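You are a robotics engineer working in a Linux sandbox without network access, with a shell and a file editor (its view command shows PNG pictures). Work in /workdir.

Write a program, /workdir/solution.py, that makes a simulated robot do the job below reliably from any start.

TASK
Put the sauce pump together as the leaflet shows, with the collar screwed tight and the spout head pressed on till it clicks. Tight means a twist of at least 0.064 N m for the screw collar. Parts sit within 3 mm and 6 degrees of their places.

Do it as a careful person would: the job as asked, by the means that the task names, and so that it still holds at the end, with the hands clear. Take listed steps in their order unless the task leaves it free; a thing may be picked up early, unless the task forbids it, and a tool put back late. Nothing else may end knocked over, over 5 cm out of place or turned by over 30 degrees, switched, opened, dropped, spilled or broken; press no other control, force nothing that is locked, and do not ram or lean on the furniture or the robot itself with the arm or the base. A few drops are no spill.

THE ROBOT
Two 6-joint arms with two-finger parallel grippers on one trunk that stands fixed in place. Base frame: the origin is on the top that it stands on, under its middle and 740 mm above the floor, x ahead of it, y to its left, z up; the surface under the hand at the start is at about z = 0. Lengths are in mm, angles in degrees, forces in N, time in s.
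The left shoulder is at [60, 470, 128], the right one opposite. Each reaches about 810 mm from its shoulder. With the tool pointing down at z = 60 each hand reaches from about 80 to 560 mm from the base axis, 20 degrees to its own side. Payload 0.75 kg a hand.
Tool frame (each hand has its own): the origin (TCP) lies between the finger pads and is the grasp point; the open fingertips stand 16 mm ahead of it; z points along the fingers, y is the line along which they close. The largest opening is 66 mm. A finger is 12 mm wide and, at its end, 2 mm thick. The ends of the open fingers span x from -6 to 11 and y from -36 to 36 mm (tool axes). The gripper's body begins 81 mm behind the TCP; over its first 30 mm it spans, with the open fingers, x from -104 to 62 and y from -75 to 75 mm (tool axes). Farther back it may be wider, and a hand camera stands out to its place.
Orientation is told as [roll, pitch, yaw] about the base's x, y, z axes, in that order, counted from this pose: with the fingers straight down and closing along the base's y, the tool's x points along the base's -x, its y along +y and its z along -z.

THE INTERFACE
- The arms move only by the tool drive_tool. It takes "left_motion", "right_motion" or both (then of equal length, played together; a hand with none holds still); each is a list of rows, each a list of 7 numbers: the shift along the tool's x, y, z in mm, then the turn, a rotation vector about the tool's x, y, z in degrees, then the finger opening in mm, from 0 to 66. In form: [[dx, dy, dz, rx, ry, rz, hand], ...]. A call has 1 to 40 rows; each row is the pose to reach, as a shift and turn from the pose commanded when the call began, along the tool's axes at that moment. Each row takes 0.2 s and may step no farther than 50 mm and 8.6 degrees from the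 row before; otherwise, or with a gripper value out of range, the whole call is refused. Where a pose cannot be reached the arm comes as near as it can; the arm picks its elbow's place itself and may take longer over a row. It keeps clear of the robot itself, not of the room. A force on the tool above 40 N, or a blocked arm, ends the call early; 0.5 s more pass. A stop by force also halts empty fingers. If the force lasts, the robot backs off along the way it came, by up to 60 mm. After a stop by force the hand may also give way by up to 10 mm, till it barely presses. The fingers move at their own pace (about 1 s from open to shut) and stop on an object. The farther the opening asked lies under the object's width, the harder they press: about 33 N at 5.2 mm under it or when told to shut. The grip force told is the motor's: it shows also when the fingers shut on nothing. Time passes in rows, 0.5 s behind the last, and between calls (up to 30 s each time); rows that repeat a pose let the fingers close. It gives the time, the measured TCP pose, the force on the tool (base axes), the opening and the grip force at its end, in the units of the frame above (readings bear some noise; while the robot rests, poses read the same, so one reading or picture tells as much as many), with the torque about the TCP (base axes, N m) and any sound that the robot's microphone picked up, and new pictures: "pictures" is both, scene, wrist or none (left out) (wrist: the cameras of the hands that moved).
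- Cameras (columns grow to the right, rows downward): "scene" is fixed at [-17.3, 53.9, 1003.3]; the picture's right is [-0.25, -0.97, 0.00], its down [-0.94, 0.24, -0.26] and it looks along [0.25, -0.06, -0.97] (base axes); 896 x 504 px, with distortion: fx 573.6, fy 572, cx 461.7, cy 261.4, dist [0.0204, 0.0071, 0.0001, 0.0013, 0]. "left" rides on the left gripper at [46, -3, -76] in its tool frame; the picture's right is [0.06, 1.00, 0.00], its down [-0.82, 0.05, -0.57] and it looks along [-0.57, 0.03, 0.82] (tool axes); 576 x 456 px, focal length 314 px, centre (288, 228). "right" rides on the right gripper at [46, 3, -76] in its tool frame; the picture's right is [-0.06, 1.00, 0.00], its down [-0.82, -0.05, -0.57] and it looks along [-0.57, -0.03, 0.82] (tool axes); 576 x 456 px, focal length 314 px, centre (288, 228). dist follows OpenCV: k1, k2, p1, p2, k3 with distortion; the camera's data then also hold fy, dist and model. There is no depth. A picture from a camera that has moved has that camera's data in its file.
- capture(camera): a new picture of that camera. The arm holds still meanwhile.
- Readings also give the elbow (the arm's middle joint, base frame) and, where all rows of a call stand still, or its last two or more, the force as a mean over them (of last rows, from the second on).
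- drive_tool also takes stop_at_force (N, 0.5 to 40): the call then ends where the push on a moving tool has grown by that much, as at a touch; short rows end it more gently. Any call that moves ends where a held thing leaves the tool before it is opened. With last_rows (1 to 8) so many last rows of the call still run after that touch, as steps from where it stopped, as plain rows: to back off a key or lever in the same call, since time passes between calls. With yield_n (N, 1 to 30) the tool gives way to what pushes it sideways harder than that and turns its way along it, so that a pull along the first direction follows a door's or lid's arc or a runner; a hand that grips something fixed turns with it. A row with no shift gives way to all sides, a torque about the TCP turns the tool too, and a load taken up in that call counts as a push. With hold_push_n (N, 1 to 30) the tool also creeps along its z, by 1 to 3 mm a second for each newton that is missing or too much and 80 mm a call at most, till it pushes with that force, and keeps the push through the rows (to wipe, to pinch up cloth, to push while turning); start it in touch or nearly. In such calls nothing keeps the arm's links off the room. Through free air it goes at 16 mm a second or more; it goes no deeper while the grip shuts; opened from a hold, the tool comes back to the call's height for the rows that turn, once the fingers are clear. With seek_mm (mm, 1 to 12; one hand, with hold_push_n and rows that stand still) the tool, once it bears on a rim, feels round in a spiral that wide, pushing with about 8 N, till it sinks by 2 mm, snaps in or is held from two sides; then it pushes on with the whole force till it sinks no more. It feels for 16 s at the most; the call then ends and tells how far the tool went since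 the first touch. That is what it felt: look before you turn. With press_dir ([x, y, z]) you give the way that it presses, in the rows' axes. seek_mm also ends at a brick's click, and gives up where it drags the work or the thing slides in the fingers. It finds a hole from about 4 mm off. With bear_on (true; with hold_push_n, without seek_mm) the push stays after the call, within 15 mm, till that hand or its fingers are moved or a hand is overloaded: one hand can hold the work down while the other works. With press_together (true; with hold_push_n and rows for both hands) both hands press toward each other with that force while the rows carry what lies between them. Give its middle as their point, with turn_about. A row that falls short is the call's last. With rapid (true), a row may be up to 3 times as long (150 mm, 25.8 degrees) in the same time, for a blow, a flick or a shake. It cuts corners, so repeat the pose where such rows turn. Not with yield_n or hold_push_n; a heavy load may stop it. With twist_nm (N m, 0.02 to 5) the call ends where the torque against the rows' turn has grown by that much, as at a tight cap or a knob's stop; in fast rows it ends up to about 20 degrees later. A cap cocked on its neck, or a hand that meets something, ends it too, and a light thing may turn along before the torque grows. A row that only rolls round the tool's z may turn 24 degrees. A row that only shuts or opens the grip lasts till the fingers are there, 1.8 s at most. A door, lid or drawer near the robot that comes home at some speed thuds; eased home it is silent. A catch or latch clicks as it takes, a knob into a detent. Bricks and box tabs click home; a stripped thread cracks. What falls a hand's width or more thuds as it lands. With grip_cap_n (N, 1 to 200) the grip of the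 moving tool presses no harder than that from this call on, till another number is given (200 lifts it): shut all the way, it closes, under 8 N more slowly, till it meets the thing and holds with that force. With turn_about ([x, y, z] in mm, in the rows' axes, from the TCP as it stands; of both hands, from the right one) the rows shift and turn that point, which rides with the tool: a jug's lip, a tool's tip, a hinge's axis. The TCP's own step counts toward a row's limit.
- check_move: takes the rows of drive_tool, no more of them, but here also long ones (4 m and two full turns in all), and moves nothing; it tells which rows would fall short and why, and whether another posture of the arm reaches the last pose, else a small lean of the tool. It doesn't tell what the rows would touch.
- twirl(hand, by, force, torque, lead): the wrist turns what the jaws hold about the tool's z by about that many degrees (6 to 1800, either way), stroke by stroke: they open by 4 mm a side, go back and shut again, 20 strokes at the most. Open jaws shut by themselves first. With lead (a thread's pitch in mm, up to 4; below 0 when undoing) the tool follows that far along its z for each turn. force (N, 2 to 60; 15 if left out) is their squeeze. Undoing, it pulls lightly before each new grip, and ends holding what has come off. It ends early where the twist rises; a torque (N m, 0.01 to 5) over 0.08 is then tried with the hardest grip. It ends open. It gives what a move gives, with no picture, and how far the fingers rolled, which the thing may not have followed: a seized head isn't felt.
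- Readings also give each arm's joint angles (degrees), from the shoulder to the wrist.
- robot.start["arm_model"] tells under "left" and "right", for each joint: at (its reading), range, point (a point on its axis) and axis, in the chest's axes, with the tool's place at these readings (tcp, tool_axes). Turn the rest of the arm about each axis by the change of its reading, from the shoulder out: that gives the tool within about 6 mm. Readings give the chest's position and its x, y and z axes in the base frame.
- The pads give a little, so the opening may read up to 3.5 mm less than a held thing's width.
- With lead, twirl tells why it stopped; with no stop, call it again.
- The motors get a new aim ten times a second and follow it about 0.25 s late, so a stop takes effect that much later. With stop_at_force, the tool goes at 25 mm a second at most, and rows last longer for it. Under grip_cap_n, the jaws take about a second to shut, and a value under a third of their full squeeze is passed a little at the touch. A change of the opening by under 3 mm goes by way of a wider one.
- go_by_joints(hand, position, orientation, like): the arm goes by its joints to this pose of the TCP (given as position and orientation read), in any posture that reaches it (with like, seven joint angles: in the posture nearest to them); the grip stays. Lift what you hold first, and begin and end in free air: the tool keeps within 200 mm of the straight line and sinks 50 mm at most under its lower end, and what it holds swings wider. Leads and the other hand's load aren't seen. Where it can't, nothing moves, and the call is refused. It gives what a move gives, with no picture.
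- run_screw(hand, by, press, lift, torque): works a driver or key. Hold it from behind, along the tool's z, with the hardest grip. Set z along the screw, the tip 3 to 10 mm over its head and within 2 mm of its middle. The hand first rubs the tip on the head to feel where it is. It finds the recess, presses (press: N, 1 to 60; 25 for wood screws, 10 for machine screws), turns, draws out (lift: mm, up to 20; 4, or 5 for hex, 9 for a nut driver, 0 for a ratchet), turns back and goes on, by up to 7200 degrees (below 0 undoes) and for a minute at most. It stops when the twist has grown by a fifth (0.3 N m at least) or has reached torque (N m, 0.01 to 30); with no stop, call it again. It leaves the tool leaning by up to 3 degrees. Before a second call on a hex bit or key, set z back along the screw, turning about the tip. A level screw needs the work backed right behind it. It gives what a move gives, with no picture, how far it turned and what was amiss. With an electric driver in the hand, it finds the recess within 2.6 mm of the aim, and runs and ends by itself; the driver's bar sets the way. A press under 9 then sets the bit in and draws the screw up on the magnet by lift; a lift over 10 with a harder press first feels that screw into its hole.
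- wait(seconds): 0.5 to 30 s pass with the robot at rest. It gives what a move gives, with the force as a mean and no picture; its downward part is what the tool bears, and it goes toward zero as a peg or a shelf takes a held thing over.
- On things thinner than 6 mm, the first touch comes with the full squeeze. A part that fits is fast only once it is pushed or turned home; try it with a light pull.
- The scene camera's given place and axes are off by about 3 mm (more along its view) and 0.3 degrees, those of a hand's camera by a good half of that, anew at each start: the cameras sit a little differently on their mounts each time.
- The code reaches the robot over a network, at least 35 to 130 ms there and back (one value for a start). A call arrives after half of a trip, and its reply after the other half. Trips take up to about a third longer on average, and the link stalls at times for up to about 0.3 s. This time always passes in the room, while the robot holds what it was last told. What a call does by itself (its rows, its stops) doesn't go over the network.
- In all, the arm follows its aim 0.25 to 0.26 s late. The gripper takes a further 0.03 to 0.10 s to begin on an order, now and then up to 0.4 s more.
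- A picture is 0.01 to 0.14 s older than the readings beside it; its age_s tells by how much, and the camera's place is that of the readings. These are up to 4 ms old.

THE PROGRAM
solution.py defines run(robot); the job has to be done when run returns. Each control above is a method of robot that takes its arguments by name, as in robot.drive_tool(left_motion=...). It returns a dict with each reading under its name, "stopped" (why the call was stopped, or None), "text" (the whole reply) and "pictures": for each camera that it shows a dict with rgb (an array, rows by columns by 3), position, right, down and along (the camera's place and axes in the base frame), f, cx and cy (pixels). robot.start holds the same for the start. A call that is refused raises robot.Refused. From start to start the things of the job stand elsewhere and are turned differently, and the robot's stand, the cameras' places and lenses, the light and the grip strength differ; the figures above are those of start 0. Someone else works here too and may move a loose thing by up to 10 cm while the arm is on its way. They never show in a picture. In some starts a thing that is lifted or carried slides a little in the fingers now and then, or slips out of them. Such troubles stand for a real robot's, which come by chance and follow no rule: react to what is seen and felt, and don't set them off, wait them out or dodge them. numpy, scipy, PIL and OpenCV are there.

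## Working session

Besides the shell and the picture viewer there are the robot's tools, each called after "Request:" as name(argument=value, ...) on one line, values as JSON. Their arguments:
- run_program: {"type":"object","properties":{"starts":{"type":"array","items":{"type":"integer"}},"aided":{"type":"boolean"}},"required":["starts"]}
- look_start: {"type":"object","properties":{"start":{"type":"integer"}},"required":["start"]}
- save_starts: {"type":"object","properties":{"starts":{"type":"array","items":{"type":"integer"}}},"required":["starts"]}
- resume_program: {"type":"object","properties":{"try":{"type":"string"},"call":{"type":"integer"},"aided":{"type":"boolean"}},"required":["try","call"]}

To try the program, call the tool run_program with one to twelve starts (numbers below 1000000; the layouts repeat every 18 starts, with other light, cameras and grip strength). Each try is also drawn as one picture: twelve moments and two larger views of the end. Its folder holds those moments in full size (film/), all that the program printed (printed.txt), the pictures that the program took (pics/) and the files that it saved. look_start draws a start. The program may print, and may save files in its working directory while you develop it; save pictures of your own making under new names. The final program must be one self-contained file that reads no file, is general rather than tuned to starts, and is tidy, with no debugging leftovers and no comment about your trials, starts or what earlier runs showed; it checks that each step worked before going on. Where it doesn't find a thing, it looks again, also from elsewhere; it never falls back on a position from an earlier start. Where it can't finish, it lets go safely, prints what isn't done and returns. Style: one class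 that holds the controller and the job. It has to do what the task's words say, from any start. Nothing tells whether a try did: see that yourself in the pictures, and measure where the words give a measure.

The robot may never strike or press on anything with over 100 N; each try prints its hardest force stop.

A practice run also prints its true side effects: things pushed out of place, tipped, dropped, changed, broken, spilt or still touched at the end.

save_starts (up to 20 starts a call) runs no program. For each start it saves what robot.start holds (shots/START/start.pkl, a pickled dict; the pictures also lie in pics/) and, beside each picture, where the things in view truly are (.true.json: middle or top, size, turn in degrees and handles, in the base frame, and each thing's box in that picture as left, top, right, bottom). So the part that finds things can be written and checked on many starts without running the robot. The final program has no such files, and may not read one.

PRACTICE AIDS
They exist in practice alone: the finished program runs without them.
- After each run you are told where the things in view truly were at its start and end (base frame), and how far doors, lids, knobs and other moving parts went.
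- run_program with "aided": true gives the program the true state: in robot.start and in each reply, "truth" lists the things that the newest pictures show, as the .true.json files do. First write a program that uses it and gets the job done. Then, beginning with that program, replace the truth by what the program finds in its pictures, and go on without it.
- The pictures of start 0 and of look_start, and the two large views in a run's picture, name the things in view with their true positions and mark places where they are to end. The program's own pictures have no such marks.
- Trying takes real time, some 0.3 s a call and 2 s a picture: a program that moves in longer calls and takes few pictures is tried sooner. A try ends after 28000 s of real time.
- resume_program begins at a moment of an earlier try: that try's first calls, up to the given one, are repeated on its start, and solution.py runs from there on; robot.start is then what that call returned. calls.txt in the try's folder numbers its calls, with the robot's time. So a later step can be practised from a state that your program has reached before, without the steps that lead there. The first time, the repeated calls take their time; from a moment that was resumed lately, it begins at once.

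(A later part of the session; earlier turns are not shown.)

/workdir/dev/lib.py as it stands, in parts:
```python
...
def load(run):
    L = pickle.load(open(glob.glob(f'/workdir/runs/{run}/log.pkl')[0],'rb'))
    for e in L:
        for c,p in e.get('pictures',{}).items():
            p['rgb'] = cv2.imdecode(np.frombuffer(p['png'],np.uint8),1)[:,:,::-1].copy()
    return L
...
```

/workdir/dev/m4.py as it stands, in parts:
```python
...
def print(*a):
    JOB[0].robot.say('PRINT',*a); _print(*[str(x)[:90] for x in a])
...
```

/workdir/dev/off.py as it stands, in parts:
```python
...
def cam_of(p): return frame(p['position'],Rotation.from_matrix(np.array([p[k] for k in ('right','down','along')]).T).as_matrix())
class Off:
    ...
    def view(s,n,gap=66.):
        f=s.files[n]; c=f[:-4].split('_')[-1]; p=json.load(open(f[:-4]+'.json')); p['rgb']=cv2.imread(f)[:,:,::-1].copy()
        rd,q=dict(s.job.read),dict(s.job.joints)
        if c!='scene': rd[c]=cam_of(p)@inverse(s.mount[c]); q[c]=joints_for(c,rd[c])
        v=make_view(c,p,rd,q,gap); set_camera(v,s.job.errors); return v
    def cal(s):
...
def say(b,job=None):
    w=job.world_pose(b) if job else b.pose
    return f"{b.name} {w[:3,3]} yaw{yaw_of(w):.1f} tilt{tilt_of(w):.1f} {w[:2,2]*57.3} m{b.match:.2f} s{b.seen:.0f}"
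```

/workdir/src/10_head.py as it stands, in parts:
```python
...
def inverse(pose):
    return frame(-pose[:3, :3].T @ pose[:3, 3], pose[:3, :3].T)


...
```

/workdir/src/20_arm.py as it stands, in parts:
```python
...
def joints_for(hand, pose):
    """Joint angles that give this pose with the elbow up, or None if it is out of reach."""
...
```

```bash
cd /workdir && cat src/70_steps.py
```

```text
    # ------------------------------------------------------------ taking and setting down

    def measure(self, views, part, reach):
        """Measures a loose part in close pictures; it counts as lost if it isn't about where it was."""
        self.ground(part)
        before = part.pose
        if reach > 10 and part.name in SWIVELS and abs(before[2, 2]) > .99:
            poses = turned(before, SWIVELS[part.name])
            search_from(poses, views, part, self.solids(), grid(0, 0, 0, (reach, 2), (reach, 2), 0))
            self.refine(views, [part], spread_of(part), grid(0, 0, (3, 1), (2, 1), (2, 1), 0))
        else:
            self.refine(views, [part], spread_of(part), grid(0, 0, 0, (reach, 1), (reach, 1), 0))
        if part.match < .27:
            part.pose, part.lost = before, True
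            raise RuntimeError(f"the {part.name} wasn't where it had been")
        moved = step_between(before, part.pose)
        if length(moved[3:]) > 12 or length(moved[:3]) > 12:
            raise RuntimeError(f"the {part.name} had been moved")

    def sight(self, hand, part, reach):
        self.measure([self.look(hand)], part, reach)

    def check_grip(self, part):
        if abs(self.gap(part.hand) + 1 - part.width) > 4:
            raise RuntimeError(f"the {part.name} wasn't held")

    def check_hold(self, part, view):
        """Notices whether the part has left the fingers, slid in them or swung between them."""
        self.check_grip(part)
        if part.name == "ball":
            return
        before, down, best = part.pose, -view.tools[part.hand][2, :3], Record(match=-1.0)
        for slides, swings in (((0,), (0,)), (range(-4, 17), (0,)), (range(13), range(-30, 31, 2))):
            poses = [frame(PINCH, rot(Y * swing)) @ frame(-PINCH) @ before for swing in swings]
            steps = [[0, 0, 0, *(slide * down + aside * X)] for slide in slides for aside in np.arange(-2, 2.5, .5)]
            search_from(poses, [view], part, self.solids(), np.array(steps))
            self.refine([view], [part], HELD)
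            if part.match > best.match + .08:
                best = Record(match=part.match, pose=part.pose)
            if best.match > (.4 if len(slides) > 1 else .55):
                break
        part.match, part.pose = best.match, best.pose
        if part.name == "spring":
            slide = (part.pose - before)[:3, 3]
            if slide @ down > 7 or length(np.cross(slide, down)) > 6:
                raise RuntimeError("the spring slid in the fingers")
            part.pose = before  # its coils look too much alike to tell a small slide from a shift

    def face_flats(self, part, plan):
        """Turns the grasp onto two of the spring's flats, between which it can't swing.

        Trial grips find the flats, and as they come from two sides, they also centre the spring under the hand.
        """
        hand, waves, gaps, last = plan.hand, [], [], 0

        def swing(start, end):
            return [pose @ plan.grasp for pose in turned(part.pose, np.linspace(start, end, 7)[1:])]

        def free(way):
            return self.room(way, self.gap(hand), ["spring"]) > 2 and max(self.strain(hand, one) for one in way) < 8

        turns = next((pair for pair in TRIAL_TURNS if free(swing(0, pair[0]) + swing(0, pair[1]))), (12, -12))
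        for turn in (*turns, 0):
            self.move(hand, *swing(last, turn), pace=8)
            self.grip(hand, 0)
            jaws, last = self.tool(hand), turn
            part.pose = shifted(part.pose, jaws[:3, 1] * [1, 1, 0] * (jaws[:3, 1] @ (jaws[:3, 3] - middle_of(part))))
            phase = np.radians(SPRING_FLATS * heading(jaws[:3, 1]))
            waves.append([np.cos(phase), np.sin(phase), 1])
            gaps.append(self.gap(hand))
            self.grip(hand, plan.width + plan.spare)
        narrowest = heading(-np.linalg.pinv(waves) @ gaps) / SPRING_FLATS
        turn = wrap(narrowest - heading((part.pose @ plan.grasp)[:3, 1]), 360 / SPRING_FLATS)
        plan.grasp = upright(0 * Z, turn) @ plan.grasp
        self.move(hand, part.pose @ plan.grasp, pace=8)

    def pinch(self, part, plan):
        """Closes the fingers on a part, after looks at it on the way there."""
        hand = self.fitter = plan.hand
        self.park(OTHER[hand])
        self.opening[hand] = min(OPEN, plan.width + plan.spare)
        self.failed_grasps.append(part.pose @ plan.grasp)
        self.go_over(hand, backed(part.pose @ plan.grasp, 45))
        self.sight(hand, part, 25)
        self.settle(hand, backed(part.pose @ plan.grasp, 22), 1.5)
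        self.sight(hand, part, 6)
        self.settle(hand, backed(part.pose @ plan.grasp, 22), .8)
        self.move(hand, part.pose @ plan.grasp, pace=8)
        if part.name == "spring" and tilt_of(part.pose) < 5:
            self.face_flats(part, plan)
        else:
            self.sight(hand, part, 2)
        self.grip(hand, 0)
        if abs(self.gap(hand) + 1 - plan.width) > 4:
            self.grip(hand, plan.width + plan.spare)
            part.lost = True
            raise RuntimeError(f"the fingers missed the {part.name}")
        part.stood = part.pose
        self.take_hold(part, hand, plan)

    def take_hold(self, part, hand, plan):
        """Counts a part as held; the closing jaws have centred and squared it."""
        part.pose, part.hand, part.width = inverse(self.tool(hand)) @ self.world_pose(part), hand, plan.width
        pinch = carry(part.pose @ plan.grasp, PINCH)
        squared = rot(np.degrees(np.cross(part.pose[:3, 2], -Y * part.pose[1, 2])))
        if part.name == "lid":
            squared = rot(Z * -wrap(yaw_of(part.pose), 90)) @ squared
        part.pose = frame(pinch * [1, 0, 1], squared) @ frame(-pinch) @ part.pose

    def take(self, part, plan):
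        self.pinch(part, plan)
        here = self.tool(plan.hand)
        self.move(plan.hand, shifted(here, 12 * Z), shifted(here, 30 * Z), pace=8)
        self.check_hold(part, self.look(plan.hand))
        self.failed_grasps.pop()

    def holding_at(self, part, goal, height):
        return shifted(goal, Z * height) @ inverse(part.pose)

    def height_over(self, part, goal):
        return self.world_pose(part)[2, 3] - goal[2, 3]

    def ease_down(self, part, goal, height, end, rims=()):
        """Lowers a held part, steering as it goes, till it touches something; gives the height that it got to."""
        hand, forces, lowest = part.hand, [], end - 16 * (part.name not in DROPPED or not rims)
        while height > lowest:
            at_rim = any(-6 < height - rim < 8 for rim in rims)
            height = max(lowest, height - (1.1 if at_rim else 2.6))
            self.steer(hand, [self.reach(hand, self.holding_at(part, goal, height))] * 2)
            forces.append(self.reply[hand + "_ft_force"][2])
            if forces[-1] > np.clip(np.percentile(forces, 60), 2.5, 4.5) + (3 if at_rim else 4.5):
                break
        return self.height_over(part, goal)

    def release(self, part, spare=14.0):
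        """Stops pressing, opens the fingers and draws them back."""
        hand, here = part.hand, self.tool(part.hand)
        self.goal[hand] = self.joints[hand]
        self.grip(hand, 0)
        part.pose, part.hand = self.world_pose(part), None
        self.grip(hand, part.width + spare)
        self.draw_back(hand, here)

    def draw_back(self, hand, pose):
        poses = [backed(pose, back) for back in (10, 20, 30, 40)]
        self.move(hand, *(one for one in poses if self.joints_to(hand, one) is not None), pace=8)

    def set_down(self, part, goal):
        hand = part.hand
        self.park(OTHER[hand])
        self.go_over(hand, self.holding_at(part, goal, 26))
        self.settle(hand, self.holding_at(part, goal, 16), 1.5)
        self.check_hold(part, self.look(hand))
        if self.ease_down(part, goal, 16, 0) > 10:
            raise RuntimeError(f"something was in the {part.name}'s way")
        self.release(part)
        part.pose = frame([*part.pose[:2, 3], goal[2, 3]], goal[:3, :3])
        self.sight(hand, part, 8)

    def seat(self, name, turn):
        """Where a part's foot belongs; the turn counts from the jar's."""
        fit = FITS[name]
        base = self.things[fit.base].pose
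        mouth = carry(base, Z * (fit.seat + fit.rims[0]))
        if name == "collar":
            mouth = .3 * mouth + .7 * top_of(self.things["barrel"])
        yaw = yaw_of(base if name == "barrel" else self.things["jar"].pose)
        return upright([*mouth[:2], base[2, 3] + fit.seat], yaw + turn)

    def plan_fit(self, part):
        fit = FITS[part.name]
        goals = [(shifted(self.seat(part.name, turn), Z * fit.release), 0) for turn in fit.turns]
        return self.plan(part, goals, fit.lean, fit.rims[0] - fit.release + 12)

    def sight_square(self, barrel):
        """Measures how the square under the barrel's flange is turned."""
        views = self.views_of(carry(barrel.pose, 75 * Z), (-50, 50), -25, 200)
        self.measure(views, barrel, 25)
        square, poses = body_of("square", barrel.pose), turned(barrel.pose, np.arange(-45, 45, 1.5))
        search_from(poses, views, square, (), grid(0, 0, 0, (.5, .5), (.5, .5), 0))
        barrel.pose = upright(barrel.pose[:3, 3], yaw_of(square.pose))

    def hand_over(self, part, plan):
        """Shows a held part to the other hand, which looks at it and takes it."""
        giver, taker, views = part.hand, OTHER[part.hand], []
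        self.go_over(giver, plan.meeting @ inverse(part.pose))
        self.check_hold(part, self.look(giver))
        self.opening[taker] = min(OPEN, plan.width + 20)
        self.go_over(taker, backed(self.world_pose(part) @ plan.grasp, 70))
        for back, reach in ((70, 12), (30, 3)):
            self.settle(taker, backed(self.world_pose(part) @ plan.grasp, back), 1.5)
            views.append(self.look(taker))
            self.refine(views, [part], (3, 3, 3, 5, 5, 5), grid(0, 0, 0, *[(reach, 1.5)] * 3))
        if part.match > .27:
            self.settle(taker, backed(self.world_pose(part) @ plan.grasp, 22), .8)
            self.move(taker, self.world_pose(part) @ plan.grasp, pace=8)
            self.grip(taker, 0)
        taken = abs(self.gap(taker) + 1 - plan.width) < 4
        if taken:
            self.take_hold(part, taker, plan)
        free = OTHER[part.hand]
        self.grip(free, self.gap(free) + 14)
        self.draw_back(free, self.tool(free))
        self.park(free)
        if not taken:
            raise RuntimeError(f"the {part.name} wasn't handed over")

    def turn_over(self, part):
        """Stands up a part that can only be taken by its foot or from the side, by way of the other hand."""
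        plan = self.plan(part, [(part.pose, 0)], 180, 0)
        if plan:
            self.take(part, plan)
            self.failed_grasps.append(part.stood @ plan.grasp)
            meeting = self.plan_meeting(part)
            if meeting is None:
                raise RuntimeError(f"no way was found to hand the {part.name} over")
            self.hand_over(part, meeting)
            self.put_aside(part)

    def standing_places(self, part):
        """Poses to stand a part in from which it can be fitted, each with a cost."""
        goals = []
        for spot, cost in self.free_spots(part):
            for yaws in ((0, 180), (60, 240), (120, 300)) if part.name == "head" else (ANY_TURN,):
                onward = self.plan_fit(Record(name=part.name, pose=upright(spot, yaws[0])))
                goals += [(upright(spot, yaw), cost + onward.cost) for yaw in yaws if onward]
        return goals

    def lying_places(self, part, standing):
        """Poses to lay a fallen part in from which it can be stood up, each with a cost."""
        goals, roll = [], heading(part.pose[2, :2] * [-1, 1])
        axis = np.outer(np.linspace(*extremes(part.shape, frame()), 6), Z)
        for spot, cost in self.free_spots(part):
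            for pose in (shifted(one, spot) for one in resting(part.name, TUMBLES[part.name][0][0], roll, ANY_TURN)):
                if self.roominess(part, carry(pose, axis) * [1, 1, 0]).min() > 0:
                    onward = self.plan(Record(name=part.name, pose=pose), standing, 60, 0)
                    goals += [(pose, cost + onward.cost)] if onward else []
        return goals

    def shift_part(self, part, plan):
        self.take(part, plan)
        self.set_down(part, plan.goal)

    def stand_better(self, part, worth):
        """Stands a part where it is easier to fit, if that costs less than it is worth."""
        goals = self.standing_places(part)
        plan = self.plan(part, goals, 60, 0)
        if plan is None and tilt_of(part.pose) > 45:
            if part.name in ("head", "collar"):
                return self.turn_over(part)
            laying = self.plan(part, self.lying_places(part, goals), 120, 0)
            if laying:
                self.shift_part(part, laying)
                plan = self.plan(part, goals, 60, 0)
        if plan and plan.cost < worth:
            self.shift_part(part, plan)

    def fetch(self, part):
        """Takes a part so that it can be fitted, after standing it in a better place if need be."""
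        plan = self.plan_fit(part)
        if part.name != "lid" and (plan is None or plan.cost > 6):
            self.stand_better(part, plan.cost - 3 if plan else np.inf)
        if part.name == "barrel" and tilt_of(part.pose) < 5:
            self.sight_square(part)
        plan = self.plan_fit(part)
        if plan is None:
            part.lost = True
            raise RuntimeError(f"no way was found to take the {part.name}")
        self.take(part, plan)

    def put_aside(self, part):
        """Stands a held part on a free spot; the lid, and a part that can't be stood up, go back to where they lay."""
        spots = self.free_spots(part) if part.name != "lid" else ()
        options = [(cost + self.strain(part.hand, pose) + 12 / max(.01, self.room([pose], part.width + 14)), goal)
                   for spot, cost in spots for goal in turned(frame(spot), ANY_TURN)
                   for pose in [self.holding_at(part, goal, 5)]]
        self.set_down(part, min(options + [(200, part.stood)], key=lambda option: option[0])[1])

    # ------------------------------------------------------------ fitting

    def sight_pump(self, views):
        """Measures what has been built so far; once the lid is on, the jar and the parts go where that is seen."""
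        cover = self.things[self.built[:2][-1]]
        before = cover.pose
        self.refine(views, [cover], (.3, .3, 2, 3, 3, 1), grid(0, 0, (4, 2), (8, 1), (8, 1), 0))
        # Little of the open jar shows past the lid, so a large shift of it isn't taken from these pictures.
        shift = length((cover.pose - before)[:3, 3]) * (cover.name == "jar")
        if cover.seen < 20 or cover.match < .35 or shift > 2.6:
            cover.pose, self.things["jar"].lost = before, cover.seen >= 20 and (cover.match < .35 or shift > 7.5)
        if self.things["jar"].lost:
            raise RuntimeError("the jar wasn't where it had been")
        for name in set(self.built) - {cover.name}:
            self.things[name].pose = cover.pose @ inverse(before) @ self.things[name].pose
        tops = [self.things[name] for name in ("barrel", "plunger") if name in self.built]
        for part in tops:
            part.pose = upright([*top_of(part)[:2], self.seat(part.name, 0)[2, 3]], yaw_of(part.pose))
        if tops:
            self.refine(views, tops, (.4, .4, .1, 1.2, 1.2, .15))

    def easiest_turn(self, part):
        """The turn at which a held part is best fitted."""
        fit, costs = FITS[part.name], {}
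        for turn in fit.turns:
            poses = [self.holding_at(part, self.seat(part.name, turn), up) for up in (fit.rims[0] + 12, fit.release)]
            costs[turn] = (3 * self.strain(part.hand, poses[0]) + self.strain(part.hand, poses[1])
                           + 12 / max(.01, self.room(poses, part.width + 14, self.built)))
        if min(costs.values()) > 100 or tilt_of(part.pose @ frame(axes=DOWN)) > fit.lean + 12:
            raise RuntimeError(f"the {part.name} couldn't be fitted as it was held")
        return min(costs, key=costs.get)

    def look_past(self, part, views):
        """Adds a picture to the views, and measures the held part and what it goes on."""
        views.append(self.look(part.hand))
        self.check_hold(part, views[-1])
        self.sight_pump(views)

    def line_up(self, part, turn):
        """Holds the part over its place, after a look past it at what it goes on."""
        hand, entry, views = part.hand, FITS[part.name].rims[0], []
        for height, aside in ((48, 140) if part.name == "lid" else (22, -26), (14, 0)):
            pose = self.holding_at(part, self.seat(part.name, turn), entry + height)
            ways = [shifted(pose, unit(pose[:3, 0] * [1, 1, 0]) * aside * share) for share in (1, .7, .4, 0)]
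            pose = next((one for one in ways if self.strain(hand, one) < np.inf), None)
            if pose is not None:
                if not views:
                    self.go_over(hand, pose)
                self.settle(hand, pose, 1.5)
                self.look_past(part, views)

    def wiggle(self, part, goal, height):
        """Turns a part to and fro on the rim that it has landed on, and eases it on down if it then sinks in."""
        hand = part.hand
        joints = self.reach(hand, self.holding_at(part, goal, height - 4))
        lead = self.leading(hand, [joints])[0] - joints
        for pose in turned(goal, WIGGLES[part.name]):
            self.goal[hand] = self.reach(hand, self.holding_at(part, pose, height - 4))
            self.drive(hand, [self.goal[hand] + lead] * 2)
            if self.height_over(part, goal) < height - 2:
                return self.ease_down(part, pose, height - 4, FITS[part.name].release)
        return height

    def insert(self, part, turn):
        """Lowers a held part into its place; where it lands on a rim, it is lifted and tried a little aside."""
        hand, fit = part.hand, FITS[part.name]
        height, self.heard = fit.rims[0] + 7, ""
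        for hop in HOPS:
            goal = shifted(self.seat(part.name, turn), rot(Z * yaw_of(self.tool(hand))) @ hop)
            if height > fit.rims[0]:
                self.settle(hand, self.holding_at(part, goal, height), .5)
            height = self.ease_down(part, goal, height, fit.release, fit.rims)
            if part.name in WIGGLES and abs(height - fit.rims[-1]) < 3.5:
                height = self.wiggle(part, goal, height)
            if height < fit.release + 3.5:
                self.check_grip(part)
                return goal
            self.move(hand, self.holding_at(part, goal, height + 9), pace=5)
            self.look_past(part, [])
            height = max(self.height_over(part, goal), min(fit.rims, key=lambda rim: abs(rim - height)) + 7)
        raise RuntimeError(f"the {part.name} didn't go into its place")

    def press_home(self, head, goal):
        """Presses the head straight down, harder step by step, till one step after it is heard to snap on."""
        hand = head.hand
        for force in range(4, 33, 4):
            height, snapped = self.height_over(head, goal), "snap" in self.heard
            self.goal[hand], joints = (self.reach(hand, self.holding_at(head, goal, height + up)) for up in (2, 0))
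            pose, lines, points = chain(hand, joints)
            push = -force * GIVE * joint_twists(lines, points, pose[:3, 3])[5]
            self.drive(hand, self.leading(hand, [joints] * 3) + push)
            if snapped or self.reply[hand + "_ft_force"][2] > 30:
                return

    def put_in(self, part):
        """Brings a part to its place and lets it go there; one that is still in the hand is first taken anew."""
        tried = part.hand or self.on_pump(part)
        if part.hand:
            self.put_aside(part)
        self.fetch(part)
        if tried and part.name == "lid":
            self.find_pump_again()
        turn = self.easiest_turn(part)
        self.line_up(part, turn)
        goal = self.insert(part, turn)
        if part.name == "head":
            self.press_home(part, goal)
        self.release(part, 10 if part.name in DROPPED else 14)

    def roll(self, hand, pose, angle):
        """Rolls the wrist's last joint to an angle, clockwise from above, with the rest of the arm as for the pose."""
        end = np.r_[self.reach(hand, pose)[:5], -SIDE[hand] * angle]
        path = np.linspace(self.goal[hand], end, int(abs(end - self.goal[hand])[5] / 7) + 2)
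        self.steer(hand, [*path[1:], end, end])

    def stroke(self, hand, collar, axes, way, squeeze):
        """Grips the collar lightly and turns it by a wrist's reach; tells whether the twist rose on the way."""
        lowest, twists = self.seat("collar", 0)[2, 3], [0.0]
        self.grip(hand, OPEN)
        self.roll(hand, frame(collar.pose[:3, 3] + TURNING_HEIGHT * Z, axes), -150 * way)
        self.grip(hand, 0, squeeze)
        for angle in range(-130, 151, 20):
            collar.pose[2, 3] = np.clip(collar.pose[2, 3] - way * THREAD_PITCH * 20 / 360, lowest, lowest + 7)
            self.roll(hand, frame(collar.pose[:3, 3] + TURNING_HEIGHT * Z, axes), angle * way)
            twists.append(self.reply[hand + "_moment"][2])
            if way > 0 and (twists[-1] > TIGHT_TWIST or np.mean(twists[-2:]) > TIGHT_MEAN_TWIST):
                return True
        return False

    def screw_on(self, collar, cocked=False):
        """Screws the collar down till the wrist feels the twist rise; a cocked one is undone first."""
        hand, self.tight = self.fitter, False
        axes = pointing(heading(collar.pose[:3, 3] - SHOULDER[hand]))
        above = frame(collar.pose[:3, 3] + 55 * Z, axes)
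        self.grip(hand, OPEN)
        if length(self.tool(hand)[:3, 3] - above[:3, 3]) > 20:
            self.go_over(hand, above)
        self.settle(hand, above, 1.5)
        self.sight(hand, collar, 4)
        self.settle(hand, frame(collar.pose[:3, 3] + 42 * Z, axes), .6)
        self.move(hand, frame(collar.pose[:3, 3] + TURNING_HEIGHT * Z, axes), pace=8)
        for _ in range(2 * cocked):
            self.stroke(hand, collar, axes, -1, 20)
        self.tight = any(self.stroke(hand, collar, axes, 1, squeeze) for squeeze in (8, 8, 8, 12, 16))
        self.grip(hand, OPEN)
        self.move(hand, shifted(self.tool(hand), 25 * Z), shifted(self.tool(hand), 62 * Z), pace=12)
        if not self.tight:
            raise RuntimeError("the collar didn't get tight")

    def press_again(self, head):
        """Takes hold of the head where it sits on the stem, turns it toward the label and presses it home."""
        plan = self.plan_fit(head)
        if plan is None:
            raise RuntimeError("no way was found to take the head")
        self.pinch(head, plan)
        goal = self.seat("head", FITS["head"].turns[0])
        self.move(plan.hand, self.holding_at(head, goal, self.height_over(head, goal)), pace=8)
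        self.press_home(head, goal)
        self.release(head)
```

```bash
cd /workdir && ls runs | tail -30; tail -60 runs/039_start145/printed.txt
```

```text
034_start119
034_start120
034_start121
034_start122
034_start123
036_start124
036_start125
036_start126
036_start127
036_start128
036_start129
036_start130
036_start131
036_start132
036_start133
036_start134
036_start135
038_start135
039_start136
039_start137
039_start138
039_start139
039_start140
039_start141
039_start142
039_start143
039_start144
039_start145
039_start146
039_start147
Setback: the spring wasn't where it had been.
Setback: the hand didn't get to its pose.
Setback: the hand didn't get to its pose.
Setback: the hand didn't get to its pose.
Setback: the hand didn't get to its pose.
Setback: the hand didn't get to its pose.
Setback: the hand didn't get to its pose.
Setback: the hand didn't get to its pose.
Setback: the hand didn't get to its pose.
Not fitted: spring, plunger, collar, head
```

```bash
cd /workdir && cat dev/verify.py; cat dev/off.py; ls runs/039_start145 | head; tail -90 runs/039_start145/calls.txt | cut -c1-220
```

```text
import sys,glob,json,os,numpy as np,cv2
run=sys.argv[1]; P=eval(sys.argv[2]); tiles=[]
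for s,xy in P.items():
    D=f'runs/{run}_start{s}/pics/'; fs=[f for f in sorted(glob.glob(D+'*.png'),key=lambda f:int(os.path.basename(f).split('_')[0])) if 'scene' not in f]
    J=[json.load(open(f[:-4]+'.json')) for f in fs]
    def crop(k,pt,half):
        j=J[k]; d=np.array(pt)-j['position']; z=d@j['along']; u,v=d@j['right']/z*j['f']+288,d@j['down']/z*j['f']+228
        im=cv2.getRectSubPix(cv2.imread(fs[k]),(2*half,2*half),(float(u),float(v))); im=cv2.resize(im,(200,200),interpolation=cv2.INTER_CUBIC)
        cv2.putText(im,f'{s} {os.path.basename(fs[k])[:-4]}',(2,12),0,.42,(0,0,255),1); return im
    pk=[k for k,j in enumerate(J) if k>20 and np.linalg.norm(np.array(j['position'][:2])-xy)<25 and abs(j['position'][2]-251)<14 and k+1<len(J) and abs(J[k+1]['position'][2]-251)+np.linalg.norm(np.array(J[k+1]['position'][:2])-xy)>0]
    pk=[k for k in pk if k-1 in pk]
    print(s,[os.path.basename(fs[k]) for k in pk])
    row=[crop(k,[*xy,120],60) for k in (pk[0],pk[1] if len(pk)>1 else pk[0])]
    row.append(crop(len(fs)-1,[*xy,140],150)); tiles.append(np.hstack(row))
while len(tiles)%2: tiles.append(0*tiles[0])
cv2.imwrite('view/a.png',np.vstack([np.hstack(tiles[k:k+2]) for k in range(0,len(tiles),2)]))
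# views from the pictures of a run without a log
exec(open('/workdir/dev/fl.py').read())
np.set_printoptions(precision=1,suppress=True,linewidth=200)
def cam_of(p): return frame(p['position'],Rotation.from_matrix(np.array([p[k] for k in ('right','down','along')]).T).as_matrix())
class Off:
    def __init__(s,run):
        s.D='/workdir/runs/'+run; s.start=pickle.load(open(f'/workdir/shots/{run.split("start")[1]}/start.pkl','rb'))
        s.job=PumpJob(Record(start=s.start)); s.mount={h:inverse(s.job.read[h])@cam_of(s.start['pictures'][h]) for h in SIDE}
        s.files={int(os.path.basename(f)[:3]):f for f in sorted(glob.glob(s.D+'/pics/*.png')) if not os.path.basename(f).startswith('000')}
    def view(s,n,gap=66.):
        f=s.files[n]; c=f[:-4].split('_')[-1]; p=json.load(open(f[:-4]+'.json')); p['rgb']=cv2.imread(f)[:,:,::-1].copy()
        rd,q=dict(s.job.read),dict(s.job.joints)
        if c!='scene': rd[c]=cam_of(p)@inverse(s.mount[c]); q[c]=joints_for(c,rd[c])
        v=make_view(c,p,rd,q,gap); set_camera(v,s.job.errors); return v
    def cal(s):
        ck=s.D+'/off.pkl'; job=s.job
        if os.path.exists(ck):
            job.errors,job.things,job.fixtures=pickle.load(open(ck,'rb'))
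            for b in (*job.things.values(),*job.fixtures.values()): b.shape=SHAPES[b.name]
            return job
        sc=[n for n,f in s.files.items() if 'scene' in f][0]
        V=[s.view(sc)]+[s.view(n) for n in s.files if n<sc]
        job.survey=lambda *a: V; job.views_of=lambda *a,**k: []; job.find_again=lambda n: False
        try: job.get_to_know_table()
        except RuntimeError as e: print(e)
        pickle.dump((job.errors,job.things,job.fixtures),open(ck,'wb')); return job
def say(b,job=None):
    w=job.world_pose(b) if job else b.pose
    return f"{b.name} {w[:3,3]} yaw{yaw_of(w):.1f} tilt{tilt_of(w):.1f} {w[:2,2]*57.3} m{b.match:.2f} s{b.seen:.0f}"
calls.txt
film
film.png
pics
printed.txt
solution.py
239 485.6 s drive_tool
240 489.0 s drive_tool
241 489.9 s drive_tool
242 493.3 s drive_tool
243 494.1 s drive_tool
244 499.6 s drive_tool
245 500.4 s drive_tool
246 504.7 s drive_tool
247 505.5 s drive_tool
248 517.8 s drive_tool
249 518.6 s drive_tool
250 519.6 s drive_tool
251 520.8 s drive_tool
252 523.1 s drive_tool
253 525.3 s drive_tool
254 527.6 s drive_tool
255 528.5 s go_by_joints
256 530.1 s drive_tool
257 531.0 s go_by_joints
258 545.2 s drive_tool
259 546.0 s drive_tool
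260 547.0 s drive_tool
261 548.2 s drive_tool
262 550.5 s drive_tool
263 552.8 s drive_tool
264 555.0 s drive_tool
265 555.9 s go_by_joints
266 557.5 s drive_tool
267 558.4 s go_by_joints
268 571.2 s drive_tool
269 572.0 s drive_tool
270 572.9 s drive_tool
271 574.2 s drive_tool
272 576.5 s drive_tool
273 578.7 s drive_tool
274 581.0 s drive_tool
275 581.8 s go_by_joints
276 583.5 s drive_tool
277 584.4 s go_by_joints
278 596.7 s drive_tool
279 597.6 s drive_tool
280 598.7 s drive_tool
281 599.9 s drive_tool
282 601.8 s drive_tool
283 604.0 s drive_tool
284 606.2 s drive_tool
285 607.1 s go_by_joints
286 608.8 s drive_tool
287 609.7 s go_by_joints
288 623.4 s drive_tool
289 624.2 s drive_tool
290 625.2 s drive_tool
291 626.5 s drive_tool
292 628.7 s drive_tool
293 631.0 s drive_tool
294 633.2 s drive_tool
295 634.3 s go_by_joints
296 635.9 s drive_tool
297 636.8 s go_by_joints
298 649.2 s drive_tool
299 650.0 s drive_tool
300 651.0 s drive_tool
301 652.3 s drive_tool
302 654.5 s drive_tool
303 656.8 s drive_tool
304 659.0 s drive_tool
305 659.9 s go_by_joints
306 661.5 s drive_tool
307 662.4 s go_by_joints
308 676.3 s drive_tool
309 677.2 s drive_tool
310 678.1 s drive_tool
311 679.4 s drive_tool
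312 681.6 s drive_tool
313 683.9 s drive_tool
314 686.1 s drive_tool
315 687.0 s go_by_joints
316 688.6 s drive_tool
317 689.5 s go_by_joints
318 702.4 s drive_tool
319 703.2 s drive_tool
320 704.2 s drive_tool
321 705.4 s drive_tool
322 707.7 s drive_tool
323 709.9 s drive_tool
324 712.2 s drive_tool
325 713.0 s go_by_joints
326 714.7 s drive_tool
327 715.6 s go_by_joints
328 723.4 s drive_tool
```

```bash
cd /workdir && cat src/80_work.py src/90_run.py
```

```text
    # ------------------------------------------------------------ checking

    def peek(self, hand):
        """A picture straight down the barrel."""
        eye = carry(self.things["barrel"].pose, 227 * Z)
        poses = [frame(eye, pointing(yaw, pitch)) @ frame(-MOUNT[hand][:3, 3])
                 for yaw in range(0, 360, 20) for pitch in (5, 15)]
        pose = sorted(poses, key=lambda pose: self.strain(hand, pose))[self.setbacks % 3 * 2]
        self.view_at(hand, pose)
        self.settle(hand, pose, 1.5)
        view = self.look(hand)
        self.sight_pump([view])
        return view

    def find_in_mouth(self, part, views):
        """Looks for the spring standing or leaning in the barrel's mouth."""
        poses = [frame(carry(self.things["barrel"].pose, 104 * Z), rot(Z * turn) @ rot(Y * tilt)) @ frame(-8 * Z)
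                 for tilt in (2, 14, 28) for turn in range(0, 360, 30)]
        search_from(poses, views, part, self.solids(), grid(0, 0, 0, (6, 1), (6, 1), (9, 1.5)))
        self.refine(views, [part], (6, 6, 1, 3, 3, 3))
        part.lost = part.match < LEAST_MATCH

    def find_on_jar(self, lid):
        """Looks for the lid lying anyhow on the jar's rim."""
        rim = shifted(self.seat("lid", 0), 7 * Z)
        views = self.views_of(rim[:3, 3], (-70, 0, 70), 5, 260)
        probe, poses = body_of("lid", rim), turned(rim, range(0, 180, 3))
        search_from(poses, views, probe, (), grid(0, 0, 0, (90, 3), (90, 3), 0), 2)
        search(views, probe, (), grid((6, 2), (6, 2), (2, 2), (4, 2), (4, 2), (6, 2)))
        for _ in range(2):
            self.refine(views, [probe], (5, 5, 5, 5, 5, 5))
        if probe.match > .5:
            lid.pose, lid.lost = probe.pose, False

    def is_seated(self, part):
        """Looks whether a part is in its place.  If it isn't, it is known where it sits instead, or lost."""
        name, fit, hand = part.name, FITS[part.name], self.fitter
        if name in DROPPED:
            part.lost = True
            if shows_inside(self.peek(hand), self.things["barrel"].pose, name):
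                part.pose, part.lost = self.seat(name, 0), False
                return True
            if name == "spring":
                self.find_in_mouth(part, self.views_of(carry(self.seat(name, 0), 85 * Z), (-45, 45), -10, 190, hand))
            return False
        top = carry(self.seat(name, 0), Z * extremes(part.shape, frame())[1])
        views = self.views_of(top, (-45, 45), -10, 190, hand)
        if name != "lid":
            self.sight_pump(views)
        seat = min((self.seat(name, turn) for turn in fit.turns),
                   key=lambda pose: abs(wrap(yaw_of(pose) - yaw_of(part.pose))))
        poses, part.lost = turned(shifted(seat, Z * (fit.rims[0] // 2)), SWIVELS.get(name, (0,))), False
        search_from(poses, views, part, self.solids(), grid(0, 0, 0, (3, 1.5), (3, 1.5), (fit.rims[0] / 2 + 6, 1)))
        self.refine(views, [part], (3, 3, 5, 3, 3, 3))
        if part.match < LEAST_MATCH:
            part.pose, part.lost = seat, True
            return False
        off = step_between(seat, part.pose)
        aside = min(length(off[3:5]), length(top_of(part)[:2] - seat[:2, 3]))  # a hidden foot is measured less well
        askew = tilt_of(part.pose) > 1.5 if name == "lid" else aside > 3 or abs(off[2]) > 4
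        if askew or abs(off[5]) > 2.5 or tilt_of(part.pose) > 4:
            return False
        part.pose = shifted(part.pose, -off[5] * Z)
        return True

    def on_pump(self, part):
        """Whether a part was last let go or seen over its place."""
        return not part.hand and length((part.pose - self.seat(part.name, 0))[:2, 3]) < 14

    # ------------------------------------------------------------ the job

    def fit(self, name):
        """Gets one part into its place from wherever it is now."""
        if self.things["jar"].lost:
            self.find_pump_again()
        seated = self.on_pump(self.things[name]) and self.is_seated(self.things[name])
        if self.things[name].lost and name == "lid":
            self.find_on_jar(self.things[name])
        if self.things[name].lost and not self.find_again(name):
            raise RuntimeError(f"the {name} wasn't found")
        part = self.things[name]
        if name == "collar" and self.on_pump(part) and self.height_over(part, self.seat(name, 0)) < 12:
            self.screw_on(part, cocked=self.tight and not seated)
        elif name == "head" and self.on_pump(part) and self.height_over(part, self.seat(name, 0)) < 8:
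            self.press_again(part)
        elif not seated:
            self.put_in(part)
            if name == "collar":
                self.screw_on(part)
        if not self.is_seated(part):
            raise RuntimeError(f"the {name} didn't sit in its place")
        if name == "head" and "snap" not in self.heard:
            raise RuntimeError("the head didn't click")
        self.built.append(name)

    def get_clear(self):
        """After a setback: finds out whether a part is still held, and lifts the hands off whatever they touch."""
        for hand in SIDE:
            part = self.held(hand)
            if part:
                for _ in range(2):
                    self.grip(hand, 0)
                if self.gap(hand) < 3:
                    part.pose, part.hand, part.lost = self.world_pose(part), None, True
                    self.grip(hand, part.width + 8)
                else:
                    part.width = self.gap(hand) + 1
            elif not self.opening[hand]:
                self.grip(hand, self.gap(hand) + 14)
            here = self.tool(hand)
            if length(here[:3, 3] - PARK[hand][:3, 3]) > 50:
                self.move(hand, *self.climb(hand, here, here[2, 3] + 30)[1:2], pace=10)
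                self.reset_aim(hand)

    def keep_trying(self, step, *arguments):
        """Begins a step anew after each setback, a few times at most; tells whether it got done."""
        for _ in range(ATTEMPTS):
            try:
                if self.upset:
                    self.get_clear()
                self.upset = False
                step(*arguments)
                return True
            except (RuntimeError, ValueError, self.robot.Refused) as setback:
                self.setbacks, self.upset = self.setbacks + 1, True
                print(f"Setback: {setback}.")
        return False

    def let_go(self):
        for hand in SIDE:
            if self.held(hand):
                self.put_aside(self.held(hand))
            self.park(hand)

    def work(self):
        done = self.keep_trying(self.get_to_know_table) and all(self.keep_trying(self.fit, name) for name in FITS)
        self.keep_trying(self.let_go)
        if done:
            print("The pump is put together.")
        else:
            print("Not fitted:", ", ".join(name for name in FITS if name not in self.built))


def run(robot):
    PumpJob(robot).work()
```

```bash
cd /workdir && export OMP_NUM_THREADS=1 && ls runs/039_start145/pics | grep png | tail -30 && cat > dev/r145.py <<'E'
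exec(open('/workdir/dev/off.py').read())
o=Off('039_start145'); job=o.cal()
for n in [k for k in o.files if k>=236]:
    v=o.view(n); c=o.files[n][:-4].split('_')[-1]
    if c=='scene': continue
    p=json.load(open(o.files[n][:-4]+'.json')); rd=cam_of(p)@inverse(o.mount[c]); q=joints_for(c,rd)
    print(n,c,rd[:3,3],rd[:3,2]*100,q)
for b in job.things.values(): print(say(b))
E
python dev/r145.py
```

```text
145_left.png
148_left.png
152_left.png
155_left.png
159_left.png
161_left.png
223_left.png
225_left.png
227_left.png
231_left.png
238_left.png
241_left.png
246_left.png
250_left.png
267_left.png
269_left.png
273_right.png
277_right.png
279_right.png
281_right.png
283_right.png
286_right.png
288_right.png
299_right.png
309_right.png
320_right.png
331_right.png
342_right.png
352_right.png
363_right.png
238 left [133.4 -46.9  22.4] [-14.4  20.4 -96.8] [79.6 51.4 48.7  6.  93.  21.4]
241 left [136.8 -45.9  50.5] [-14.3  21.  -96.7] [79.3 50.4 45.3  5.9 97.8 22. ]
246 left [196.3  70.6 160.1] [-12.8  20.6 -97. ] [69.8 22.7 72.7  2.8 98.4  8.3]
250 left [184.7  93.9 152.8] [-13.2  20.8 -96.9] [70.1 17.8 81.7  3.1 94.5  8.8]
267 left [191.2  59.1 168. ] [ -2.1   6.5 -99.8] [72.3 17.4 78.2  0.  88.3 -6.3]
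269 left [190.9  59.2 170.1] [ -1.8   6.  -99.8] [72.4 17.1 78.3 -0.1 88.2 -6.4]
273 right [ 170.7 -254.8   75.1] [  3.5  22.  -97.5] [ 58.8 -21.4 143.5   6.7  46.2 -39.4]
277 right [ 120.3 -241.9  222. ] [-21.5   3.3 -97.6] [ 65.  -21.7 113.9  12.   91.3  66.8]
279 right [ 148.8 -292.1  222.9] [ -6.8 -22.9 -97.1] [ 65.4 -21.3 113.7  -2.  101.4  -2.7]
281 right [ 203.8 -280.9  227.3] [ 22.5 -15.9 -96.1] [ 65.9 -22.1 113.9 -15.7  91.4 -72.5]
283 right [  83.1 -289.4  107.5] [-25.7 -16.1 -95.3] [ 70.7 -19.4 135.7  11.2  77.9  32.5]
286 right [ 104.8 -290.1  110. ] [ 25.4 -22.7 -94. ] [ 91.5 -19.4 135.7 -14.7  78.  -38.2]
288 right [  39.7 -285.3   47.6] [ 66.2  19.  -72.5] [136.1  -5.3 148.4 -39.9  68.1 -35.6]
299 right [  44.6 -285.5   49.9] [ 70.   18.7 -69. ] [136.5  -3.9 148.3 -41.   70.2 146.1]
309 right [  42.3 -286.8   49.2] [ 68.5  18.6 -70.4] [136.6  -4.6 148.4 -40.3  69.6 -34. ]
320 right [  45.6 -284.8   50.2] [ 71.3  18.8 -67.6] [136.7  -3.1 148.1 -41.5  70.7 147.3]
331 right [  41.5 -285.3   50.1] [ 68.9  19.2 -69.8] [136.9  -4.3 148.1 -40.7  69.9 -33.9]
342 right [  43.7 -286.3   51.5] [ 71.   18.9 -67.9] [137.3  -3.6 148.  -41.   71.1 146.8]
352 right [  40.7 -284.6   48.7] [ 68.3  18.  -70.8] [136.2  -4.1 147.7 -40.1  69.4 -34.1]
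363 right [  45.5 -285.6   50. ] [ 70.2  19.5 -68.5] [136.8  -3.9 148.6 -41.5  70.2 146.9]
lid [222.6 318.6   4. ] yaw159.0 tilt0.1 [ 0.  -0.1] m0.70 s1352
lid tray [196.6 320.7   0.1] yaw89.9 tilt0.1 [ 0.  -0.1] m0.61 s547
parts tray [ 196.3 -118.7   -0.3] yaw89.9 tilt0.4 [-0.1  0.3] m0.61 s1024
jar [181.6 103.4   0.2] yaw-94.2 tilt0.1 [-0.1  0. ] m0.54 s1202
collar [ 228.7 -159.2    3. ] yaw-0.0 tilt0.0 [0. 0.] m0.58 s873
head [ 340.3 -159.6   -0.5] yaw-153.4 tilt0.0 [0. 0.] m0.58 s1333
barrel [  70.3 -272.2    0. ] yaw-0.0 tilt0.0 [0. 0.] m0.58 s379
plunger [300.6 103.    0. ] yaw0.0 tilt0.0 [0. 0.] m0.63 s868
spring [ 166.9 -250.3    0. ] yaw-0.0 tilt0.0 [0. 0.] m0.53 s452
ball [131.1 -36.2   8.9] yaw1.1 tilt0.0 [0. 0.] m0.51 s277
```

```bash
cd /workdir && cat dev/sheet.py dev/build.sh; cat src/60_find.py
```

```text
import sys,glob,os,cv2,numpy as np
# contact sheet: run, first, last [, width]
run,a,b=sys.argv[1],int(sys.argv[2]),int(sys.argv[3]); w=int(sys.argv[4]) if len(sys.argv)>4 else 240
fs=sorted([f for f in glob.glob(f'/workdir/runs/{run}/pics/*.png') if a<=int(os.path.basename(f).split('_')[0])<=b],key=lambda f:int(os.path.basename(f).split('_')[0]))
T=[]
for f in fs:
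    im=cv2.resize(cv2.imread(f),(w,w*456//576),interpolation=cv2.INTER_AREA); cv2.putText(im,os.path.basename(f)[:-4],(2,12),0,.45,(0,0,255),1); T.append(im)
n=1440//w
while len(T)%n: T.append(0*T[0])
cv2.imwrite('/workdir/view/a.png',np.vstack([np.hstack(T[k:k+n]) for k in range(0,len(T),n)])); print(len(fs))
#!/bin/bash
cd /workdir
if [ -z "$1" ]; then cat src/[1-9]*.py > solution.py; else cat src/[1-8]*.py dev/wrap.py "$@" > solution.py; fi
python -c "compile(open('solution.py').read(),'s','exec')"
python dev/names.py

    # ------------------------------------------------------------ looking about

    def view_from(self, hand, point, turn, pitch, distance):
        """A list of one picture of a point, from about this turn off the arm's own direction, or an empty list."""
        options, top, yaw = [], self.ceiling(point, point) + 12, heading(point - SHOULDER[hand]) + turn
        for more_turn in range(-180, 180, 20):
            for lean in (0, -15, 15, -30, -45):
                poses = (looking_at(point, yaw + more_turn, pitch + lean, distance + up) for up in range(0, 160, 30))
                pose = next((pose for pose in poses if hand_bottom(pose) > top), None)
                if pose is not None:
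                    options.append((abs(more_turn) / 30 + abs(lean) / 12 + self.strain(hand, pose) / 2, pose))
        for cost, pose in sorted(options, key=lambda option: option[0]):
            if cost < np.inf and self.room([pose], OPEN) > 20 and self.joints_to(hand, pose) is not None:
                return [self.view_at(hand, pose)]
        return []

    def view_at(self, hand, pose):
        self.park(OTHER[hand])
        self.opening[hand] = OPEN
        self.go_over(hand, pose)
        return self.look(hand)

    def views_of(self, point, turns, pitch, distance, hand=None):
        """Pictures of a point from several sides, by the nearest empty hand."""
        hand = hand or min(SIDE, key=lambda one: length(point - SHOULDER[one]) + 1000 * bool(self.held(one)))
        return [view for turn in turns for view in self.view_from(hand, point, turn, pitch, distance)]

    def survey(self, places, more_turn):
        """Pictures of the whole table, from both hands and, with the arms out of its way, the scene camera."""
        views = []
        for hand, side in SIDE.items():
            for x, y, turn, pitch in places if not self.held(hand) else ():
                views += self.view_from(hand, np.array([x, side * y, 30.0]), side * (turn + more_turn), pitch, 270)
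            self.park(hand)
        return [self.look("scene")] + views

    # ------------------------------------------------------------ finding things

    def refine(self, views, bodies, spread, steps=None):
        """Fits bodies to these pictures, after a search over steps for the first of them."""
        if steps is not None:
            search(views, bodies[0], self.solids(), steps)
        for body in bodies:
            body.guess, body.spread = body.pose, np.array(spread, float)
        adjust(views, bodies, self.solids(), self.errors, (3, 2, 1.5, 1, 1))

    def ground(self, part):
        """Takes a part that seems to lean, float or sink a little as resting squarely on what is under it."""
        if tilt_of(part.pose) < 2:
            part.pose = upright(part.pose[:3, 3], yaw_of(part.pose))
        above = extremes(part.shape, part.pose)[0] - self.floor_at(middle_of(part), [part.name])
        if -10 < above < 3.5:
            part.pose = shifted(part.pose, -above * Z)

    def taken(self, name, place):
        """Whether something that is already known stands where this thing would be."""
        for other in (*self.things.values(), *self.fixtures.values()):
            if other.name != name and not other.lost and not other.hand:
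                local = carry(inverse(other.pose), place + 6 * Z)
                if other.shape is TRAY:
                    if SHAPES[name] is TRAY and length(local) < 150:
                        return True
                elif (name, other.name) != ("lid tray", "lid") and clearance(other.shape, local) < 4:
                    return True
        return False

    def scan(self, views, name, area, fallen=False):
        """The likeliest poses of a thing within an area of the table, best first."""
        (first, every), probe, hits = rests(name, fallen), body_of(name, frame()), []
        step = 2.5 if name in SMALL else 4
        steps = grid(0, 0, 0, (12 * step, step), (12 * step, step), 0)
        (west, south), (east, north) = area + [[12 * step], [12 * step]]
        for centre in np.mgrid[west:east:25 * step, south:north:25 * step, :1].reshape(3, -1).T:
            steps[:, 5] = self.floor_at(steps[:, 3:] + centre) if name in SMALL else 0
            for pose in first:
                probe.pose = shifted(pose, centre)
                hits.append((search(views, probe, (), steps, 2), probe.pose[:3, 3] - pose[:3, 3]))
        places, found = [], []
        for hit, place in sorted(hits, key=lambda hit: -hit[0]):
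            if len(places) == 10 or places and hit < .3 * found[0][0] - 1:
                break
            if all(length(place - other) > 12 for other in places) and not self.taken(name, place):
                places.append(place)
                body, poses = body_of(name, frame()), [shifted(pose, place) for pose in every]
                found.append((search_from(poses, views, body, self.solids(), grid(0, 0, 0, (6, 1), (6, 1), 0)), body))
        found = [body for _, body in sorted(found, key=lambda hit: -hit[0])[:4]]
        for body in found:
            self.refine(views, [body], spread_of(body, 3))
        return self.ranked(views, found)

    def ranked(self, views, bodies):
        """These candidates, best first; wrong colours count against one, and so does a place that was tried in vain."""
        for body in bodies:
            shares = np.divide(*colours_seen(views, body, self.solids()))
            on_lid = self.floor_at(middle_of(body), [body.name]) > 10
            body.match *= min(1.0, .3 + shares[:PLAIN - RED if on_lid else None].min())
            body.match *= .8 if any(length(middle_of(body) - place) < 25 for place in self.vain_places) else 1
        return sorted(bodies, key=lambda body: -body.match * body.seen / (body.seen + 30))

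    def find_lean(self, views, body):
        """The candidate, or one near it that leans on something if that fits the pictures clearly better."""
        place, reach = middle_of(body) * [1, 1, 0], (24, 4) if body.name == "lid" else (12, 2)
        place += Z * (self.floor_at(place, [body.name]) + 6)
        probes = [body_of(body.name, shifted(pose, place)) for pose in leanings(body.name)]
        probes.sort(key=lambda probe: -search(views, probe, (), grid(0, 0, 0, reach, reach, (8, 4)), 2))
        for probe in probes[:8]:
            search(views, probe, self.solids(), grid(*[(4, 4)] * 3, *[(3, 1.5)] * 3))
            for _ in range(2):
                self.refine(views, [probe], (5, 5, 5, 5, 5, 5))
        best = self.ranked(views, probes[:8])[0]
        return best if best.match > max(1.1 * body.match, .38) else body

    def find(self, name, views, area=TABLE, fallen=False):
        """Looks for a thing in these pictures, and takes closer ones where it is in doubt; tells if it was found."""
        for body in self.scan(views, name, area, fallen)[:3]:
            doubtful = body.match < SURE_MATCH or body.seen < 120 or name in SMALL and tilt_of(body.pose) > 9
            if doubtful and body.match > (.2 if name in self.things else .25):
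                closer = self.views_of(middle_of(body), (-50, 50), 5, 190 if name in SMALL else 280)
                body = next(iter(closer and self.scan(closer, name, around(middle_of(body), 31), True)), body)
                if closer and name in self.things and name != "ball":
                    body = self.find_lean(closer, body)
            if body.match > LEAST_MATCH:
                home = min(SHOULDER.values(), key=lambda shoulder: length(shoulder - middle_of(body))) + 600 * Z
                if name == "spring" and body.pose[:3, 2] @ (home - middle_of(body)) < 0:
                    body.pose = body.pose @ frame(36 * Z, DOWN)  # its ends are alike: the handier one counts as its top
                self.things[name] = body
                self.ground(body)
                return True
        return False

    def find_again(self, name):
        """Looks for a thing about where it was last known, then all over the table; tells whether it was found."""
        if name in self.things:
            self.vain_places.append(middle_of(self.things[name]))
            place = self.vain_places[-1] * [1, 1, 0]
            views = self.views_of(place + 30 * Z, (-70, 0, 70), 15, 290)
            if any(self.find(name, views, around(place, 150), fallen) for fallen in (False, True)):
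                return True
        views = self.survey(SURVEY + OUTSKIRTS, self.setbacks % 3 * 25 - 25)
        return any(self.find(name, views, WHOLE_TABLE, fallen) for fallen in (False, True))

    def calibrate(self, views):
        """Works out the errors of both arms and all cameras from the large things' outlines."""
        large, hiding = [self.things[name] for name in LARGE if name in self.things], self.solids()
        self.errors.update({hand: 0 * ERROR_SPREAD for hand in SIDE})
        for view in views:
            set_camera(view, self.errors)
        for hand in SIDE:
            self.errors[hand] = rough_errors([view for view in views if view.name == hand], large, hiding)
        for view in views:
            set_camera(view, self.errors)
        for body in large:
            body.pose = upright([*body.pose[:2, 3], rests(body.name, False)[0][0][2, 3]], yaw_of(body.pose))
            body.guess, body.spread = body.pose, np.array(spread_of(body, .3))
        adjust(views, large, hiding, self.errors, (6, 5, 4, 3, 2, 1.5, 1, 1), True)

    def find_large(self, views, least):
        """Looks in these pictures for the large things that aren't known yet; tells whether any turned up."""
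        known = len(self.things)
        for name in LARGE:
            if name not in self.things and (name != "lid tray" or "lid" in self.things):
                area = around(self.things["lid"].pose[:3, 3], 90) if name == "lid tray" else TABLE
                self.things.update({name: body for body in self.scan(views, name, area)[:1] if body.match > least})
        return len(self.things) > known

    def face_label(self, views):
        """Turns the jar's frame so that its label faces along -y."""
        jar = self.things["jar"]
        for more_turns in ((-80, 0, 80), (-130, 130), ()):
            sides = [body_of("label", jar.pose @ upright(0 * Z, turn)) for turn in (0, 180)]
            reds = [colours_seen(views, side, self.solids())[0, 0] for side in sides]
            if max(reds) > 25 + 4 * min(reds):
                jar.pose = sides[np.argmax(reds)].pose
                return
            views = views + self.views_of(middle_of(jar), more_turns, -15, 280)
        raise RuntimeError("the jar's label wasn't found")

    def get_to_know_table(self):
        """Finds the large things, calibrates the arms against them, and finds the leaflet and the small parts."""
        self.things = {}
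        views = self.survey(SURVEY, self.setbacks % 3 * 25)
        for view in views[self.setbacks % 2:]:
            self.find_large([view], .28 if view.name == "scene" else .5)
        for _ in range(2 * bool(self.things)):
            self.calibrate(views)
            self.things = {name: body for name, body in self.things.items() if body.match > SURE_MATCH}
            if not self.find_large(views, LEAST_MATCH):
                break
        if "jar" not in self.things or "lid" not in self.things:
            raise RuntimeError("the jar or the lid wasn't found")
        for body in self.scan(views, "leaflet", BEHIND_TABLE)[:1]:
            self.fixtures.update({"leaflet": body} if body.match > SURE_MATCH else {})
        missing = [name for name in SMALL if not self.find(name, views)]
        self.face_label(views)
        for name in missing:
            if not self.find_again(name):
                self.things[name] = body_of(name, frame([*TABLE.mean(0), 0]))
                self.things[name].lost = True

    def find_pump_again(self):
        """Finds the jar, or the lid on it, after it was moved; what is in it has gone along."""
        jar, top = self.things["jar"], self.things[self.built[min(1, len(self.built) - 1)]]
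        before = top.pose
        for name in self.built:
            self.things[name].lost = True
        views = self.views_of(middle_of(jar), (-70, 0, 70), 5, 320)
        best, poses = body_of(top.name, before), [before @ upright(0 * Z, turn) for turn in range(-84, 90, 6)]
        search_from(poses, views, best, (), grid(0, 0, (2, 2), (120, 3), (120, 3), 0), 2)
        self.refine(views, [best], spread_of(best))
        if best.match < LEAST_MATCH:
            raise RuntimeError("the jar wasn't found")
        for name in self.built:
            self.things[name].pose, self.things[name].lost = best.pose @ inverse(before) @ self.things[name].pose, False
```

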